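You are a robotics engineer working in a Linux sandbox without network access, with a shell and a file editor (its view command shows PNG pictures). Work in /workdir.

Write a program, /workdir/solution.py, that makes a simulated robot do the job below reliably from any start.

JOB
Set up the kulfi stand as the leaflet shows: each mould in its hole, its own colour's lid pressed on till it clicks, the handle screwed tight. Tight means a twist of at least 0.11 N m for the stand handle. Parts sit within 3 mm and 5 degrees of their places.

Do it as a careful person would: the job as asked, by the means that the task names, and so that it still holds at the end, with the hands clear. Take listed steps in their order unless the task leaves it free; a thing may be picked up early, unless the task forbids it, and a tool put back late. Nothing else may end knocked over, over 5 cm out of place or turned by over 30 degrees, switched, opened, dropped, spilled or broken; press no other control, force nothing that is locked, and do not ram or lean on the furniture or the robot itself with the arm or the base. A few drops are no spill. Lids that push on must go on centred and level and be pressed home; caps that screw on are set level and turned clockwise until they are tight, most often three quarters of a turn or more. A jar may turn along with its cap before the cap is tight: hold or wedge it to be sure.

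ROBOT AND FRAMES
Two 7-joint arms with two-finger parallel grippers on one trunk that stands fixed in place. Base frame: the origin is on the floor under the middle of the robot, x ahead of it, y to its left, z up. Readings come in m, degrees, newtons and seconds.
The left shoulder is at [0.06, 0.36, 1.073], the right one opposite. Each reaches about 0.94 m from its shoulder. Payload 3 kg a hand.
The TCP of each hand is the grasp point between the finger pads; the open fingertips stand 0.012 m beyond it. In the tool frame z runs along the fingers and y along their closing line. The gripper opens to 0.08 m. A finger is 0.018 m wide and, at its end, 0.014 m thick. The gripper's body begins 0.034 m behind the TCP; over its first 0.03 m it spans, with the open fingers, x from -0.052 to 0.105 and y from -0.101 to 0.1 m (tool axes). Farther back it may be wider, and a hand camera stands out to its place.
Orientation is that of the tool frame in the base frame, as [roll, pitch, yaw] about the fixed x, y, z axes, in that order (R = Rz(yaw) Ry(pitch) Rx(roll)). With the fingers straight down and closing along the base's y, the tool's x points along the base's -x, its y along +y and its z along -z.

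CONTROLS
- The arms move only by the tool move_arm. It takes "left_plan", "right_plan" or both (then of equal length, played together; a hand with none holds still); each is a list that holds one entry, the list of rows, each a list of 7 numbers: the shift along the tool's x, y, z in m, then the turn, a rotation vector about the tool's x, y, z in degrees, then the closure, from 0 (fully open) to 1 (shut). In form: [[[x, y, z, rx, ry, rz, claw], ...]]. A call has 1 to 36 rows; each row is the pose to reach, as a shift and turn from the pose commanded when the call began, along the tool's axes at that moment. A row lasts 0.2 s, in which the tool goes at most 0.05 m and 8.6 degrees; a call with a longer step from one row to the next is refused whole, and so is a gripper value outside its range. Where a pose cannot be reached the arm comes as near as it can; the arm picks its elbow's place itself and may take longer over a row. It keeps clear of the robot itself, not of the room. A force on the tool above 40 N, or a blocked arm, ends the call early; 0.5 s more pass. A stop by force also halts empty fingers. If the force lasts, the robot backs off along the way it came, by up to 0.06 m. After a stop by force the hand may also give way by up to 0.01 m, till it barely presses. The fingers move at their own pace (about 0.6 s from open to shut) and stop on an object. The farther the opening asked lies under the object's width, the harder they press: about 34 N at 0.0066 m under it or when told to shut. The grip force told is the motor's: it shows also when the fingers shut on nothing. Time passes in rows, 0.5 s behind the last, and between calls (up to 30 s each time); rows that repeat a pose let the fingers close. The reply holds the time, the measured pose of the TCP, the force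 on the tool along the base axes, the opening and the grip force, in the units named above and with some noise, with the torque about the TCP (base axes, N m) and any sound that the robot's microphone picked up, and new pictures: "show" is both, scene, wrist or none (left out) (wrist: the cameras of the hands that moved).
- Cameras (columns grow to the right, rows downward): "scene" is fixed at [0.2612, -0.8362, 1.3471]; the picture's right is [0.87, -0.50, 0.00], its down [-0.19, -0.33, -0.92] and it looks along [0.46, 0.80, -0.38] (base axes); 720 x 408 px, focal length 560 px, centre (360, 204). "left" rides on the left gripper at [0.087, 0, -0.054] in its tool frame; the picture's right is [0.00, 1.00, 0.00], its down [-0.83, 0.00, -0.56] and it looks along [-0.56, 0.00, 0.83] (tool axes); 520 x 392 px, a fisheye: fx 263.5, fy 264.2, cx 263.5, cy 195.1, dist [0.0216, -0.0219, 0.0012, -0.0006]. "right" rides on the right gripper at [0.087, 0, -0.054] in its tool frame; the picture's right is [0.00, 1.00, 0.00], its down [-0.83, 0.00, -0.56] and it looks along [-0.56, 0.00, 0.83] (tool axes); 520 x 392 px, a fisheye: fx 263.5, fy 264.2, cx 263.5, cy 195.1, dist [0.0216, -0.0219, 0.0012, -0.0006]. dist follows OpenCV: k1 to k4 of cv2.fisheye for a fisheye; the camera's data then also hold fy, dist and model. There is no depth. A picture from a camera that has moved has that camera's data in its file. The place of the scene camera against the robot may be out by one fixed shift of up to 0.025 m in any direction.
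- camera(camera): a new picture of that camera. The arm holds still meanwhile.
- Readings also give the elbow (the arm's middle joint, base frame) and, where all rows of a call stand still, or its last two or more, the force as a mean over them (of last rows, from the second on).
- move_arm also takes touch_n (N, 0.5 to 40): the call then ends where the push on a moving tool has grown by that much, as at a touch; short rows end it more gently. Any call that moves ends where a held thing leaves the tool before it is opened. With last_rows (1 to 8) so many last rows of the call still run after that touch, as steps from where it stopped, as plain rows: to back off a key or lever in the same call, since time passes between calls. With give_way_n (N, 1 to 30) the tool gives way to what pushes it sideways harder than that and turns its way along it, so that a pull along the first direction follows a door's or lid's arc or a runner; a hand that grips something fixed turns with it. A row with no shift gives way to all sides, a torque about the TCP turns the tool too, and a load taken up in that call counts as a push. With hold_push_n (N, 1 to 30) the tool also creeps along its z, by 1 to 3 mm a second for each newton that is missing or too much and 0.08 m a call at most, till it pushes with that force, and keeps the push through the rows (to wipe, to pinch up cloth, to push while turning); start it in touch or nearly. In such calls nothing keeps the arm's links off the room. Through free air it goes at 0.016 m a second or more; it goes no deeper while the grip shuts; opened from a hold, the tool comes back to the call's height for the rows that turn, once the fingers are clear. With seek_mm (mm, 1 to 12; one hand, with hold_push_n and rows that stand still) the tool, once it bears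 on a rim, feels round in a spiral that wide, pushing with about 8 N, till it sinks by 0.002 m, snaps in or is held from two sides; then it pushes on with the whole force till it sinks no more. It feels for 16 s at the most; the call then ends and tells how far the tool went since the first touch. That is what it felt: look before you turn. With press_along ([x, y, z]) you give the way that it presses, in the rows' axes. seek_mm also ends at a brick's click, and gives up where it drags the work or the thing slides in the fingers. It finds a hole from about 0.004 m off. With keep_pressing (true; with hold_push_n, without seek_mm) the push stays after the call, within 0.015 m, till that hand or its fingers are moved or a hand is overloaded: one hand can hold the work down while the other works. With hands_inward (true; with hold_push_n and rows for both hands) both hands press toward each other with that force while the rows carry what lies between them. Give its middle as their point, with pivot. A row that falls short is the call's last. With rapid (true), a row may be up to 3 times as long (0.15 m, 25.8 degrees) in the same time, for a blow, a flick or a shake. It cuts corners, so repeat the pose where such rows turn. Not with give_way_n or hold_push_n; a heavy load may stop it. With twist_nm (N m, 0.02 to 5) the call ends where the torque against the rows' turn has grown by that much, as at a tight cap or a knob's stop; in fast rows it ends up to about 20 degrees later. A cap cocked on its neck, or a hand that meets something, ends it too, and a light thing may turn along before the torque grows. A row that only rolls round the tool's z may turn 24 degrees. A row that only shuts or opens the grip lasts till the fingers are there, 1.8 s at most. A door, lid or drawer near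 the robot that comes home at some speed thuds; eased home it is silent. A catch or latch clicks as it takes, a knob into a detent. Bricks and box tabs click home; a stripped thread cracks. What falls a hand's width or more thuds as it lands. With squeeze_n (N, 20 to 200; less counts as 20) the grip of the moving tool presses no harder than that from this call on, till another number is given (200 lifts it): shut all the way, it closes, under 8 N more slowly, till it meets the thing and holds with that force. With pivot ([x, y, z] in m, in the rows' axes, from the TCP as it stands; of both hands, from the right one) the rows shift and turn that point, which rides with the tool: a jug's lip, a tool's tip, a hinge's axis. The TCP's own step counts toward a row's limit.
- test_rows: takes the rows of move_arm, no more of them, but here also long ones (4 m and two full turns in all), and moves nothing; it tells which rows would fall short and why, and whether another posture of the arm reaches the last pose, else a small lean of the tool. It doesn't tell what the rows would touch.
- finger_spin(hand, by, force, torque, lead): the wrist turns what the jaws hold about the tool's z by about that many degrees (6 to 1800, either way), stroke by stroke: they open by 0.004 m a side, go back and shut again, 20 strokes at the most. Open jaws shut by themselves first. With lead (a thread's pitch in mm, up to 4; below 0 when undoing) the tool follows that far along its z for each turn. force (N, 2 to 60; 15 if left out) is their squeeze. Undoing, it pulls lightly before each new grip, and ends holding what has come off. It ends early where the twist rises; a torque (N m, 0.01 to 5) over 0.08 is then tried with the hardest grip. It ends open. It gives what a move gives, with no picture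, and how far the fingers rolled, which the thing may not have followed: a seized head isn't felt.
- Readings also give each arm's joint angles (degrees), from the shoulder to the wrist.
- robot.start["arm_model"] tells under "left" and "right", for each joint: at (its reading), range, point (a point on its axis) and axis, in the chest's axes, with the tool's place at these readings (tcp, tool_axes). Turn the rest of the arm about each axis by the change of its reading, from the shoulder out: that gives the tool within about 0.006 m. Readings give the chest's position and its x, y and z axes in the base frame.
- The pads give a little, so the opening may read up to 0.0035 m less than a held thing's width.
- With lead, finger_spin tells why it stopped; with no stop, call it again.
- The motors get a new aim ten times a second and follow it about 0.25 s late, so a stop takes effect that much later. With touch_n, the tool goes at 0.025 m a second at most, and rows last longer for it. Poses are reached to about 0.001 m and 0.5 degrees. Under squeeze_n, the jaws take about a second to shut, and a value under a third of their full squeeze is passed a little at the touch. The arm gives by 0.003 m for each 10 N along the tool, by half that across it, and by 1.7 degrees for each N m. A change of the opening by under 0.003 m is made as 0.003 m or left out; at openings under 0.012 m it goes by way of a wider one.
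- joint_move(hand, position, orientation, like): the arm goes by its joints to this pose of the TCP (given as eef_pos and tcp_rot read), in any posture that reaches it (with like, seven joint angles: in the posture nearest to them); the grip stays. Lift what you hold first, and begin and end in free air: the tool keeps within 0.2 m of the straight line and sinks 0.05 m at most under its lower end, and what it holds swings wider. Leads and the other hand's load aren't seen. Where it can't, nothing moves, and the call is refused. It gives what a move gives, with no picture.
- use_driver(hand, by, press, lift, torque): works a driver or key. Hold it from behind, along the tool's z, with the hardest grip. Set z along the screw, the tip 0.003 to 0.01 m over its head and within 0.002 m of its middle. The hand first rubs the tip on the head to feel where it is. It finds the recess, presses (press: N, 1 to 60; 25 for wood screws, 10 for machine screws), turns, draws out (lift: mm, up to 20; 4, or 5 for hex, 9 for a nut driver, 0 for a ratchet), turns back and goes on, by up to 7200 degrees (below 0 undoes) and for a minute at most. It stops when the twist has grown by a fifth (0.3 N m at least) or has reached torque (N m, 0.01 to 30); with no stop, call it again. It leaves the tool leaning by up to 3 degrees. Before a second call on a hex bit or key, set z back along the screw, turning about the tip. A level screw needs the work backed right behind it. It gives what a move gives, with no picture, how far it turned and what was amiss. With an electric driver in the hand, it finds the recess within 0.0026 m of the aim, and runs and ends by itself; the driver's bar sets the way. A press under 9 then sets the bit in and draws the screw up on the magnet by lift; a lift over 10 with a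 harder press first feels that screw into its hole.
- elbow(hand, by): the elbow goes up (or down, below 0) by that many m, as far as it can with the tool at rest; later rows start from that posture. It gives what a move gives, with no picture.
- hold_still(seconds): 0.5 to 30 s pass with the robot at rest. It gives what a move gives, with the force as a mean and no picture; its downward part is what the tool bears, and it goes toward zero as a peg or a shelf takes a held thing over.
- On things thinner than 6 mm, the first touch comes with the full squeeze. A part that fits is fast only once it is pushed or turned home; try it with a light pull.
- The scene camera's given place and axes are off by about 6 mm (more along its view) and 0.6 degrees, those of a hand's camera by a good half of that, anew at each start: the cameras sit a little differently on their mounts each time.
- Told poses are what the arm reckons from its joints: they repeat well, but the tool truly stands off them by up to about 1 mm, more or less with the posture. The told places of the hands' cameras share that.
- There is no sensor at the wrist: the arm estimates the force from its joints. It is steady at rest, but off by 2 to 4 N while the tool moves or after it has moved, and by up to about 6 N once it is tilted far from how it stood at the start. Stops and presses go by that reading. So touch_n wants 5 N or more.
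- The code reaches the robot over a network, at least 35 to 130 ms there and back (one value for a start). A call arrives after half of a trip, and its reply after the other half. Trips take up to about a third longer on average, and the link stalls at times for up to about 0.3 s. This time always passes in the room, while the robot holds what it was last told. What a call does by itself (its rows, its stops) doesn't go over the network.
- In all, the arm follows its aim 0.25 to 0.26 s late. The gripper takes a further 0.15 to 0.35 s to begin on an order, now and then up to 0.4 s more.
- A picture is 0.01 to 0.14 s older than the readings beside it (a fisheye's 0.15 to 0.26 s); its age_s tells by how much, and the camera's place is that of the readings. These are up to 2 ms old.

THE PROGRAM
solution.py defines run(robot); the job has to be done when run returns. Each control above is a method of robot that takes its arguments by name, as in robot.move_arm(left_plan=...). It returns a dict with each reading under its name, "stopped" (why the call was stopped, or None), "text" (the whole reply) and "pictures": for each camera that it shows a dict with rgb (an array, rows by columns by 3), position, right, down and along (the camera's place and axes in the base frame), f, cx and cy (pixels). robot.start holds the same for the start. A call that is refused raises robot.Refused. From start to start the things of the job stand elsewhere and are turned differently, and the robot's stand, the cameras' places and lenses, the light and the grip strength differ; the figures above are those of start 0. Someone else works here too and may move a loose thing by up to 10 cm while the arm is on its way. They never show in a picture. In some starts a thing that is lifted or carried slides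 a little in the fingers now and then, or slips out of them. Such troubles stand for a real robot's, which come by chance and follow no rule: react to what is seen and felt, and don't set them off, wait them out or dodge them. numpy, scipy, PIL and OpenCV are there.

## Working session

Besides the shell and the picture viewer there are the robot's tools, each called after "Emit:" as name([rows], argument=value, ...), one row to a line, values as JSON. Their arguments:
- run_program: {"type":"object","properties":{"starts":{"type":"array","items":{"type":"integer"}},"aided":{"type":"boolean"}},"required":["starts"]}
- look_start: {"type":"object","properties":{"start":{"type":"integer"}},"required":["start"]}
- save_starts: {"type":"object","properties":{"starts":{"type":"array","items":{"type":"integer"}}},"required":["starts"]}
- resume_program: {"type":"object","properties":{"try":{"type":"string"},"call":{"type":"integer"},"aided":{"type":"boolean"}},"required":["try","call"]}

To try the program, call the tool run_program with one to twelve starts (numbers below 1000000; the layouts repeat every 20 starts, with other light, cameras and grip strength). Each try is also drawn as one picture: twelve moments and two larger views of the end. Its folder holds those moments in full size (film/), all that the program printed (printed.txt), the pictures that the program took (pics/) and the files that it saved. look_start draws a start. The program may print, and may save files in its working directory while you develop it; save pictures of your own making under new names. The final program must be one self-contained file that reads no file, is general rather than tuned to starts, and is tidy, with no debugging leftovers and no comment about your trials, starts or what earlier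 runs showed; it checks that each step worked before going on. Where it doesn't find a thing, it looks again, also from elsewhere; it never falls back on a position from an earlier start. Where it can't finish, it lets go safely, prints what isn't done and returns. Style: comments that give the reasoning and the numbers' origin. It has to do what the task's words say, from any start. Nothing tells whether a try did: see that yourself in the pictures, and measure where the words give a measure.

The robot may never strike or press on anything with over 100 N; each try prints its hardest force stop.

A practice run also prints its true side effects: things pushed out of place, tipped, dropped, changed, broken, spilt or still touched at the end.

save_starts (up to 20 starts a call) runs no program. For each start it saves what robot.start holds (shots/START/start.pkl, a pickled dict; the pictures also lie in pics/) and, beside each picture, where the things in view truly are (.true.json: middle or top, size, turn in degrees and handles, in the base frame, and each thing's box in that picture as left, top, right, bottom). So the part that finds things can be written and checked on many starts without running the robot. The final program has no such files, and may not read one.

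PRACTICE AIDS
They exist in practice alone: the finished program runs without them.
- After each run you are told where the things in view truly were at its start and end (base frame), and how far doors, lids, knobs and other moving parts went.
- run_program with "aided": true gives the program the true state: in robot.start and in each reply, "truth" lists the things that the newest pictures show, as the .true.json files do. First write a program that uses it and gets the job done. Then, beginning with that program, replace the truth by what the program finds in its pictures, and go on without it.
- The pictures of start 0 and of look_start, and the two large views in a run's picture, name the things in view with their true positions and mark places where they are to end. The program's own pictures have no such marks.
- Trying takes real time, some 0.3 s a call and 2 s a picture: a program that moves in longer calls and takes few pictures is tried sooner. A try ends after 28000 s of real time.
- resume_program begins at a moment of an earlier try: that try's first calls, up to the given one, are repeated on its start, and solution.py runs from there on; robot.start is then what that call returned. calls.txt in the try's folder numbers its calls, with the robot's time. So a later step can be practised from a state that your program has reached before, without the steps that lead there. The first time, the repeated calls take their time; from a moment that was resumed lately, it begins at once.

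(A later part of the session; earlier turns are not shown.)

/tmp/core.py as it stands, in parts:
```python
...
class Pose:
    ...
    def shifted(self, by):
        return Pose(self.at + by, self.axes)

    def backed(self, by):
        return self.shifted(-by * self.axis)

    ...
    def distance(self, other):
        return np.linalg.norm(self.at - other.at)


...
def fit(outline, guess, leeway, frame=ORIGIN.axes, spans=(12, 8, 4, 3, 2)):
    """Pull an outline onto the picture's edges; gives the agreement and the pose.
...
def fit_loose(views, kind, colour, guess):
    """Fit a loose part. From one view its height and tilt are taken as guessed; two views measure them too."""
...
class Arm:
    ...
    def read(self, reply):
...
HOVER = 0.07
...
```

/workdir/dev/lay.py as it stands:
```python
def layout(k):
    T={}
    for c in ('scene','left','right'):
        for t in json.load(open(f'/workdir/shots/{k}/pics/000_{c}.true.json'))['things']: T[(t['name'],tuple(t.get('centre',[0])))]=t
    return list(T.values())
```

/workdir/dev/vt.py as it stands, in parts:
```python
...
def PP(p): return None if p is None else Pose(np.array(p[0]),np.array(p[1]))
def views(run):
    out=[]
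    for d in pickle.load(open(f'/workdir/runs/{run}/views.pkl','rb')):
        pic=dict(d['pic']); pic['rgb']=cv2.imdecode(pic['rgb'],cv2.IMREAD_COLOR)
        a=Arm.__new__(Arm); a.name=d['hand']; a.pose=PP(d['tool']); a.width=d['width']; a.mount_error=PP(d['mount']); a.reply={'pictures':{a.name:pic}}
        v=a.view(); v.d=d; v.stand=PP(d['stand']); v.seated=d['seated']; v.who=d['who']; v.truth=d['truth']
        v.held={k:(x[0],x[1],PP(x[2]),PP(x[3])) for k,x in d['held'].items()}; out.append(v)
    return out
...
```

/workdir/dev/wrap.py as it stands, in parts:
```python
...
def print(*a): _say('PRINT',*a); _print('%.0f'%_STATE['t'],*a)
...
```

View /workdir/v/a.png

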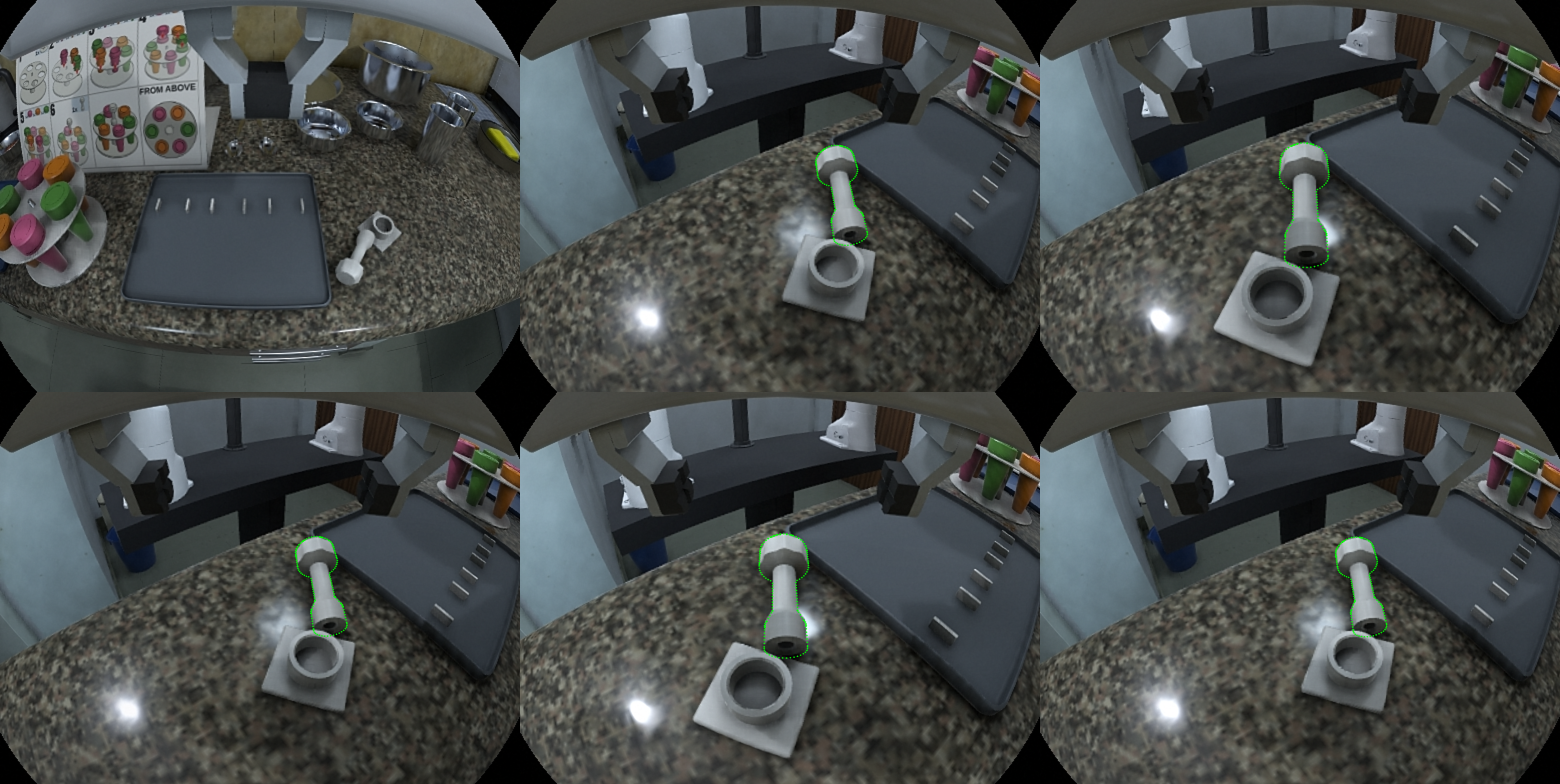

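```bash
cd /workdir; cat > /tmp/t17.py <<'E'
exec(open('/workdir/dev/vt.py').read())
import multiprocessing as mp, os, collections
def one(run):
    V=views(run); out=[]; last=None
    for v in V:
        v.calibrated=True
        if v.who.endswith(('close_in','measure_loose')):
            aim=v.tool.backed(-HOVER).at
            L=[(k,c,PP(p)) for k,c,p in v.d['loose']]
            if not L: continue
            k,c,p=min(L,key=lambda x:np.linalg.norm(x[2].backed(0.032*(not x[2].upright)).at-aim))
            if np.linalg.norm(p.backed(0.032*(not p.upright)).at-aim)>0.03: continue
            s,q=fit_loose([v],k,c,p); out.append((k+('U' if p.upright else 'L'),s,q.distance(p)*1e3,run,v.d['call']))
            for d in([0.035,0,0],[0,0.04,0],[-0.03,-0.03,0]):
                s,q=fit_loose([v],k,c,p.shifted(d)); 
                if q.distance(p.shifted(d))<0.012: out.append(('neg '+k+('U' if p.upright else 'L'),s,0,run,v.d['call']))
    return out
if __name__=='__main__':
    with mp.Pool(2) as p: res=sum(p.map(one,[os.path.basename(r) for r in sorted(glob.glob('/workdir/runs/01[2-5]_*'))]),[])
    S=collections.defaultdict(list)
    for r in res: S[r[0]].append(r[1:])
    for k,a in sorted(S.items()):
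        print(k,len(a),np.percentile([x[0] for x in a],[0,2,10,50,90,98,100]),'dist',np.percentile([x[1] for x in a],[50,90,100]), [(round(x[0],2),x[2][9:],x[3]) for x in sorted(a,reverse=k.startswith('neg'))[:3]])
E
python3 /tmp/t17.py; cat > /tmp/qs.py <<'E'
import re,glob,sys,numpy as np
for f in sorted(glob.glob('/workdir/runs/'+(sys.argv[1] if len(sys.argv)>1 else '01[24]')+'_*/log.txt')):
    t=open(f).read(); Q=np.array([eval(m) for m in re.findall(r' q (\[[^\]]*\])',t)])
    print(f.split('/')[-2],'q1',Q[:,0].min(),Q[:,0].max(),'q3',Q[:,2].min(),Q[:,2].max(),'q5',abs(Q[:,4]).max(),'reach',len([l for l in t.split('\n') if 'out of reach' in l and "'by'" not in l]),'elbow',t.count("'by': 0.3"),'lower_on',len(re.findall(r"lower_on \d+ \{'touch_n",t)),'seek',t.count('seek_mm'))
E
python3 /tmp/qs.py
```

```text
handleL 30 [0.5  0.51 0.52 0.55 0.91 0.96 0.97] dist [4.61 5.1  5.68] [(np.float64(0.5), '218', 301), (np.float64(0.51), '205', 381), (np.float64(0.51), '205', 343)]
handleU 25 [0.01 0.02 0.91 0.93 0.94 0.94 0.94] dist [0.86 2.31 8.3 ] [(np.float64(0.01), '205', 401), (np.float64(0.02), '205', 389), (np.float64(0.91), '303', 210)]
lidU 151 [0.   0.2  0.89 1.   1.   1.   1.  ] dist [0.78 1.67 9.46] [(0.0, '302', 150), (0.01, '200', 157), (0.13, '200', 154)]
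mouldL 138 [0.79 0.89 0.92 0.99 1.   1.   1.  ] dist [1.24 1.99 3.11] [(0.79, '213', 70), (0.85, '302', 33), (0.86, '305', 94)]
neg handleL 90 [0.   0.   0.   0.09 0.18 0.28 0.31] dist [0. 0. 0.] [(np.float64(0.31), '205', 279), (np.float64(0.28), '205', 255), (np.float64(0.28), '205', 271)]
neg handleU 70 [0.   0.   0.   0.08 0.19 0.22 0.27] dist [0. 0. 0.] [(np.float64(0.27), '301', 221), (np.float64(0.23), '306', 210), (np.float64(0.2), '207', 244)]
neg lidU 452 [0.   0.   0.   0.   0.07 0.08 1.  ] dist [0. 0. 0.] [(1.0, '200', 157), (1.0, '200', 154), (0.18, '302', 147)]
neg mouldL 346 [0.   0.   0.   0.   0.29 0.34 0.36] dist [0. 0. 0.] [(0.36, '213', 55), (0.36, '307', 53), (0.35, '205', 113)]
012_start103 q1 -82.0 155.0 q3 -128.0 100.0 q5 73.0 reach 0 elbow 3 lower_on 7 seek 0
012_start104 q1 -32.0 77.0 q3 -50.0 43.0 q5 74.0 reach 0 elbow 0 lower_on 7 seek 0
012_start106 q1 -127.0 152.0 q3 -129.0 138.0 q5 84.0 reach 0 elbow 2 lower_on 7 seek 0
012_start109 q1 -39.0 153.0 q3 -123.0 42.0 q5 75.0 reach 0 elbow 1 lower_on 7 seek 0
012_start110 q1 -130.0 150.0 q3 -130.0 140.0 q5 84.0 reach 0 elbow 2 lower_on 8 seek 0
012_start111 q1 -124.0 155.0 q3 -129.0 138.0 q5 84.0 reach 0 elbow 3 lower_on 7 seek 0
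012_start113 q1 -104.0 160.0 q3 -124.0 120.0 q5 71.0 reach 0 elbow 1 lower_on 8 seek 0
012_start115 q1 -39.0 150.0 q3 -122.0 44.0 q5 75.0 reach 0 elbow 1 lower_on 7 seek 0
012_start117 q1 -31.0 163.0 q3 -128.0 42.0 q5 79.0 reach 0 elbow 1 lower_on 9 seek 1
012_start118 q1 -130.0 148.0 q3 -132.0 142.0 q5 85.0 reach 0 elbow 2 lower_on 7 seek 0
012_start119 q1 -17.0 161.0 q3 -128.0 35.0 q5 81.0 reach 0 elbow 1 lower_on 7 seek 0
012_start127 q1 -33.0 63.0 q3 -40.0 57.0 q5 68.0 reach 0 elbow 0 lower_on 7 seek 0
014_start300 q1 -41.0 63.0 q3 -42.0 70.0 q5 61.0 reach 0 elbow 0 lower_on 7 seek 0
014_start301 q1 -19.0 46.0 q3 -43.0 60.0 q5 68.0 reach 0 elbow 0 lower_on 7 seek 0
014_start302 q1 -62.0 121.0 q3 -88.0 60.0 q5 75.0 reach 0 elbow 1 lower_on 7 seek 0
014_start303 q1 -133.0 156.0 q3 -128.0 139.0 q5 82.0 reach 0 elbow 2 lower_on 7 seek 0
014_start304 q1 -28.0 80.0 q3 -54.0 39.0 q5 74.0 reach 0 elbow 0 lower_on 10 seek 1
014_start305 q1 -43.0 164.0 q3 -126.0 53.0 q5 78.0 reach 0 elbow 1 lower_on 8 seek 0
014_start306 q1 -127.0 153.0 q3 -130.0 140.0 q5 84.0 reach 0 elbow 2 lower_on 7 seek 0
014_start307 q1 -23.0 44.0 q3 -43.0 56.0 q5 70.0 reach 0 elbow 0 lower_on 8 seek 0
014_start308 q1 -22.0 81.0 q3 -58.0 35.0 q5 76.0 reach 0 elbow 0 lower_on 7 seek 0
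014_start309 q1 -52.0 151.0 q3 -124.0 53.0 q5 74.0 reach 0 elbow 1 lower_on 9 seek 0
014_start310 q1 -75.0 150.0 q3 -130.0 96.0 q5 65.0 reach 0 elbow 1 lower_on 8 seek 0
014_start311 q1 -82.0 155.0 q3 -129.0 100.0 q5 72.0 reach 0 elbow 3 lower_on 8 seek 0
```

```bash
cd /workdir; cat > /tmp/lo.py <<'E'
import re,glob,sys,numpy as np
for f in sorted(glob.glob('/workdir/runs/'+(sys.argv[1] if len(sys.argv)>1 else '01[24]')+'_*/log.txt')):
    L=open(f).read().split('\n'); out=[]
    for i,l in enumerate(L):
        if re.search(r"lower_on \d+ \{'touch_n",l):
            miss=eval(re.search(r'miss (\[.*?\])',l).group(1)); h=next(x for x in L[i::-1] if 'HELD' in x); s=next(x for x in L[i::-1] if 'STAND' in x)
            kind=h.split()[3]; z=miss[2]-6
            if z>(6 if kind=='lid' else 8) or (out and out[-1][0]):
                p=next(x for x in L[i::-1] if 'PLACE' in x).split('PLACE')[1]
                out.append((z>(6 if kind=='lid' else 8),'   %s %s z%+.1f xy%s |%s |%s'%(l.split()[0],re.sub(r'merit \S+ |tilt 0|\.0','',p),z,miss[:2],re.sub(r'\| fit.*\| prior','',h.split('HELD '+kind)[1])[:110],s.split('STAND')[1][:18])))
    if out: print(f.split('/')[-2]); print('\n'.join(o[1] for o in out))
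E
python3 /tmp/lo.py
```

```text
012_start110
   456.5  left lid 1 yaw -20 lean 10 z+10.9 xy[0.1, -0.3] | q 0.72 change [-1.5, 0.9, 0.2] [-0.2, -1.0, 0.0]  err [-1.4, 0.4, -0.2] tilt 0.2/0 kept | q 0.73 moved 0.3 
   462.9  left lid 1 yaw -20 lean 10 z+0.5 xy[0.2, -0.0] | q 0.74 change [-0.9, 0.6, -0.1] [-0.2, -0.9, 0.0]  err [-0.6, -0.3, 0.1] tilt 0.2/0 kept | q 0.79 moved 0.3 
012_start113
   446.9  left lid 1 yaw -10 lean 10 z+12.7 xy[0.3, -0.0] | q 0.63 change [-0.8, 0.2, 0.1] [-0.5, -0.9, 0.1]  err [0.9, 0.5, 0.2] tilt 0.2/0 kept | q 0.73 moved 0.7 
   452.9  left lid 1 yaw -10 lean 10 z+0.8 xy[0.2, 0.2] | q 0.60 change [-0.7, 0.2, -0.0] [-0.3, -0.9, 0.0]  err [0.6, 0.3, 0.1] tilt 0.2/1 kept | q 0.74 moved 0.3 
012_start117
   461.1  left lid 1 yaw -0 lean 10 z+13.4 xy[0.4, -0.2] | q 0.56 change [-1.6, -0.6, 0.6] [-0.7, -0.4, 0.1]  err [-2.0, 0.3, 0.3] tilt 0.4/0 kept | q 0.75 moved 0.9 
   466.2  left lid 1 yaw -0 lean 10 z+12.5 xy[0.3, -0.1] | q 0.51 change [-2.0, -0.6, 1.1] [-0.5, -0.7, 0.1]  err [-1.7, 0.2, -0.1] tilt 0.5/0 kept | q 0.75 moved 0.3 
   495.7  right handle None yaw 35 lean 10 z+9.1 xy[0.7, 0.3] | q 0.86 change [0.8, 0.4, -1.2] [0.1, -0.2, -0.0]  err [-0.4, 0.3, 0.0] tilt 0.3/0 kept | q 0.92 moved 1.5 
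   501.6  right handle None yaw 35 lean 10 z+2.8 xy[-0.0, 0.6] | q 0.86 change [0.4, 0.6, -0.7] [0.0, -0.0, -0.0]  err [-0.4, -0.6, 0.2] tilt 0.3/0 kept | q 0.94 moved 1.0 
014_start304
   446.6  left lid 1 [-20, -10, 0]  z+13.4 xy[0.8, -0.4] | q 0.59 change [-1.4, 0.1, 1.0] [-0.3, -1.1, 0.0]   kept | q 0.66 moved 0.9 
   452.1  left lid 1 [-20, -10, 0]  z+10.8 xy[-0.2, 0.6] | q 0.52 change [-3.1, -0.2, 1.6] [-0.4, 3.3, 0.1]   kept | q 0.65 moved 0.2 
   457.3  left lid 1 [-20, -10, 0]  z+11.1 xy[0.5, -0.0] | q 0.50 change [-3.7, -0.0, 1.5] [-0.5, 5.4, 0.1]   kept | q 0.68 moved 0.6 
   486.5  right handle None [30, -10, -0]  z+8.7 xy[0.2, 0.8] | q 0.72 change [-0.4, 0.5, -1.9] [0.2, 1.7, -0.0]    | q 0.94 moved 1.4 
   492.6  right handle None [30, -12, 0]  z+4.4 xy[0.3, 0.3] | q 0.81 change [0.8, -0.0, 4.1] [0.1, 1.0, -0.0]    | q 0.78 moved 2.5 
014_start305
   353.5  left lid 5 [-110, -10, 0]  z+12.7 xy[0.0, 0.1] | q 0.96 change [0.8, -0.3, -2.0] [-0.3, -0.3, 0.0]    | q 0.74 moved 1.2 
   359.2  left lid 5 [-110, -10, -0]  z+4.4 xy[0.7, 0.3] | q 0.91 change [-0.2, -0.1, 0.2] [-0.1, 3.5, 0.0]   kept | q 0.75 moved 0.4 
014_start307
   475.2  right handle None [30, -10, -0]  z+13.4 xy[1.0, 0.4] | q 0.82 change [1.6, 0.5, -1.8] [0.2, 0.0, -0.0]    | q 0.90 moved 0.7 
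   480.9  right handle None [30, -10, 0]  z+5.2 xy[0.3, 0.3] | q 0.82 change [-0.8, 0.4, 0.2] [0.1, 0.2, -0.0]   kept | q 0.92 moved 0.6 
014_start309
   451.3  left lid 1 [-10, -10, 0]  z+12.6 xy[-0.4, -0.0] | q 0.65 change [-0.5, -0.5, -0.7] [-0.1, -1.0, 0.0]   kept | q 0.65 moved 1.2 
   456.5  left lid 1 [-10, -10, 0]  z+12.3 xy[0.4, 0.0] | q 0.61 change [-0.7, -0.9, -0.6] [-0.1, -0.9, 0.0]   kept | q 0.66 moved 0.3 
   462.7  left lid 1 [-10, -10, 0]  z+1.3 xy[0.5, 0.3] | q 0.66 change [-0.6, -0.8, -0.8] [0.2, -0.2, -0.0]   kept | q 0.67 moved 0.1 
014_start310
   517.6  right handle None [25, -10, 0]  z+10.7 xy[0.3, 0.1] | q 0.78 change [0.9, -0.1, -1.8] [0.2, -0.4, -0.0]    | q 0.93 moved 0.6 
   523.6  right handle None [25, -10, 0]  z+5.0 xy[0.1, -0.3] | q 0.80 change [0.3, -0.1, -0.6] [-0.2, -0.3, 0.0]   kept | q 0.88 moved 1.2 
014_start311
   457.0  left lid 2 [-100, -10, 0]  z+13.2 xy[0.2, -0.1] | q 0.95 change [-0.8, -0.4, -0.8] [0.2, -0.6, -0.0]   kept | q 0.64 moved 0.5 
   463.0  left lid 2 [-100, -10, 0]  z+2.2 xy[0.5, -0.3] | q 0.98 change [-0.8, -0.3, -1.0] [0.0, -0.7, -0.0]   kept | q 0.71 moved 0.3 
```

```bash
cd /workdir; cat > /tmp/bl.py <<'E'
import re,glob,sys,numpy as np
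np.set_printoptions(precision=2,suppress=True)
for kind in('lid','handle'):
  R=[]
  for f in sorted(glob.glob('/workdir/runs/01[235]_*/log.txt')):
    L=open(f).read().split('\n')
    for i,l in enumerate(L):
        m=re.search(r'HELD %s q (\S+) change (\[.*?\]) (\[.*?\]) \| fit err (\[.*?\]).*prior err (\[.*?\])'%kind,l)
        if m and 'STAND' in L[i+1] and 'err' in L[i+1]:
            s=np.array(eval(re.search(r'err (\[.*?\])',L[i+1]).group(1))); mv=next(x for x in L[i::-1] if 'line_up' in x and ' w ' in x)
            yaw=np.radians(eval(re.findall(r'(\[.*?\])',mv)[1])[2]); ex=np.array([np.cos(yaw),np.sin(yaw),0]); ey=np.array([np.sin(yaw),-np.cos(yaw),0])
            fe,pe=np.array(eval(m.group(4)))-s,np.array(eval(m.group(5)))-s
            if np.linalg.norm(pe)<4: R.append((float(m.group(1)),fe@ex,fe@ey,fe[2],pe@ex,pe@ey,pe[2]))
  R=np.array(R); print(kind,len(R),'mean',R.mean(0),'sd',R.std(0))
  for lo,hi in((0.45,0.7),(0.7,1.1)):
    S=R[(R[:,0]>=lo)&(R[:,0]<hi)]
    for w in(0,.3,.5,.7,1):
        e=w*S[:,1:4]+(1-w)*S[:,4:]
        if len(S): print('  q',lo,len(S),'w',w,'rms',np.sqrt((e**2).mean(0)),'p95 xy',np.percentile(np.hypot(e[:,0],e[:,1]),95).round(2))
E
python3 /tmp/bl.py
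```

```text
lid 137 mean [ 0.83 -0.59  0.24 -0.09 -0.77  0.22 -0.73] sd [0.12 0.89 0.73 0.79 1.07 0.81 0.73]
  q 0.45 22 w 0 rms [1.33 0.87 1.1 ] p95 xy 2.59
  q 0.45 22 w 0.3 rms [1.18 0.86 0.99] p95 xy 2.32
  q 0.45 22 w 0.5 rms [1.15 0.86 0.97] p95 xy 2.15
  q 0.45 22 w 0.7 rms [1.19 0.87 0.99] p95 xy 2.13
  q 0.45 22 w 1 rms [1.35 0.9  1.1 ] p95 xy 2.69
  q 0.7 115 w 0 rms [1.32 0.84 1.02] p95 xy 2.71
  q 0.7 115 w 0.3 rms [1.17 0.78 0.84] p95 xy 2.33
  q 0.7 115 w 0.5 rms [1.09 0.76 0.76] p95 xy 2.22
  q 0.7 115 w 0.7 rms [1.03 0.74 0.71] p95 xy 2.09
  q 0.7 115 w 1 rms [1.   0.75 0.73] p95 xy 2.2
handle 21 mean [ 0.73  1.17  0.06  0.56  0.    0.1  -0.57] sd [0.09 0.8  0.62 1.14 1.01 0.68 1.49]
  q 0.45 6 w 0 rms [1.44 1.02 1.62] p95 xy 2.12
  q 0.45 6 w 0.3 rms [1.28 0.94 1.72] p95 xy 2.06
  q 0.45 6 w 0.5 rms [1.29 0.88 1.79] p95 xy 2.02
  q 0.45 6 w 0.7 rms [1.4  0.84 1.87] p95 xy 1.98
  q 0.45 6 w 1 rms [1.69 0.77 1.99] p95 xy 2.59
  q 0.7 15 w 0 rms [0.77 0.5  1.58] p95 xy 1.54
  q 0.7 15 w 0.3 rms [0.63 0.48 1.17] p95 xy 1.15
  q 0.7 15 w 0.5 rms [0.72 0.48 0.94] p95 xy 1.29
  q 0.7 15 w 0.7 rms [0.91 0.5  0.8 ] p95 xy 1.51
  q 0.7 15 w 1 rms [1.29 0.55 0.82] p95 xy 2.04
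```

```bash
cd /workdir && ls -la . src dev && wc -l src/*.py && cat dev/build.sh
```

```text
.:
total 112
drwxr-xr-x  9 agent agent  4096 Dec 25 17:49 .
drwxr-xr-x 22 root  root   4096 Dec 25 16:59 ..
drwxr-xr-x  2 agent agent  4096 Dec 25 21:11 dev
drwxr-xr-x  2 agent agent  4096 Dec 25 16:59 pics
drwxr-xr-x 59 agent agent  4096 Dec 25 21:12 runs
drwxr-xr-x 22 agent agent  4096 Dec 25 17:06 shots
-rw-r--r--  1 agent agent 74149 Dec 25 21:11 solution.py
drwxr-xr-x  2 agent agent  4096 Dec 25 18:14 src
drwxr-xr-x  3 agent agent  4096 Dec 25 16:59 start0
drwxr-xr-x  2 agent agent  4096 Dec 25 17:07 v

dev:
total 76
drwxr-xr-x 2 agent agent 4096 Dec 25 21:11 .
drwxr-xr-x 9 agent agent 4096 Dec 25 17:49 ..
-rw-r--r-- 1 agent agent 2044 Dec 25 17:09 base.py
-rw-r--r-- 1 agent agent  268 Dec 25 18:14 build.sh
-rw-r--r-- 1 agent agent 1699 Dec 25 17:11 cam.py
-rw-r--r-- 1 agent agent  926 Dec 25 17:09 e1.py
-rw-r--r-- 1 agent agent 3610 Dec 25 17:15 e2.py
-rw-r--r-- 1 agent agent 1658 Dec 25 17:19 e3.py
-rw-r--r-- 1 agent agent 1145 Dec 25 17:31 e4.py
-rw-r--r-- 1 agent agent  995 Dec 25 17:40 e5.py
-rw-r--r-- 1 agent agent  942 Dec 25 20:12 inject.py
-rw-r--r-- 1 agent agent 1068 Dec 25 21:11 inject2.py
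-rw-r--r-- 1 agent agent  225 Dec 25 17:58 lay.py
-rw-r--r-- 1 agent agent  243 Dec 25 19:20 lg.sh
-rw-r--r-- 1 agent agent  824 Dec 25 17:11 mont.py
-rw-r--r-- 1 agent agent 3176 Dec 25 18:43 shape.py
-rw-r--r-- 1 agent agent 2618 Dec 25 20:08 vt.py
-rw-r--r-- 1 agent agent 5175 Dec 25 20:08 wrap.py

src:
total 80
drwxr-xr-x 2 agent agent  4096 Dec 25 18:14 .
drwxr-xr-x 9 agent agent  4096 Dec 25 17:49 ..
-rw-r--r-- 1 agent agent  6783 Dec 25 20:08 a_geom.py
-rw-r--r-- 1 agent agent 18226 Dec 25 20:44 b_vision.py
-rw-r--r-- 1 agent agent 10574 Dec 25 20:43 c_arm.py
-rw-r--r-- 1 agent agent 32323 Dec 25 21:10 d_job.py
  179 src/a_geom.py
  369 src/b_vision.py
  214 src/c_arm.py
  626 src/d_job.py
 1388 total
cd /workdir; cat src/a_geom.py src/b_vision.py src/c_arm.py src/d_job.py > /tmp/core.py
if [ "$1" = final ]; then cp /tmp/core.py solution.py; else cat /tmp/core.py dev/wrap.py $1 > solution.py; fi
python3 -c "import solution" && wc -l solution.py; rm -rf __pycache__
```

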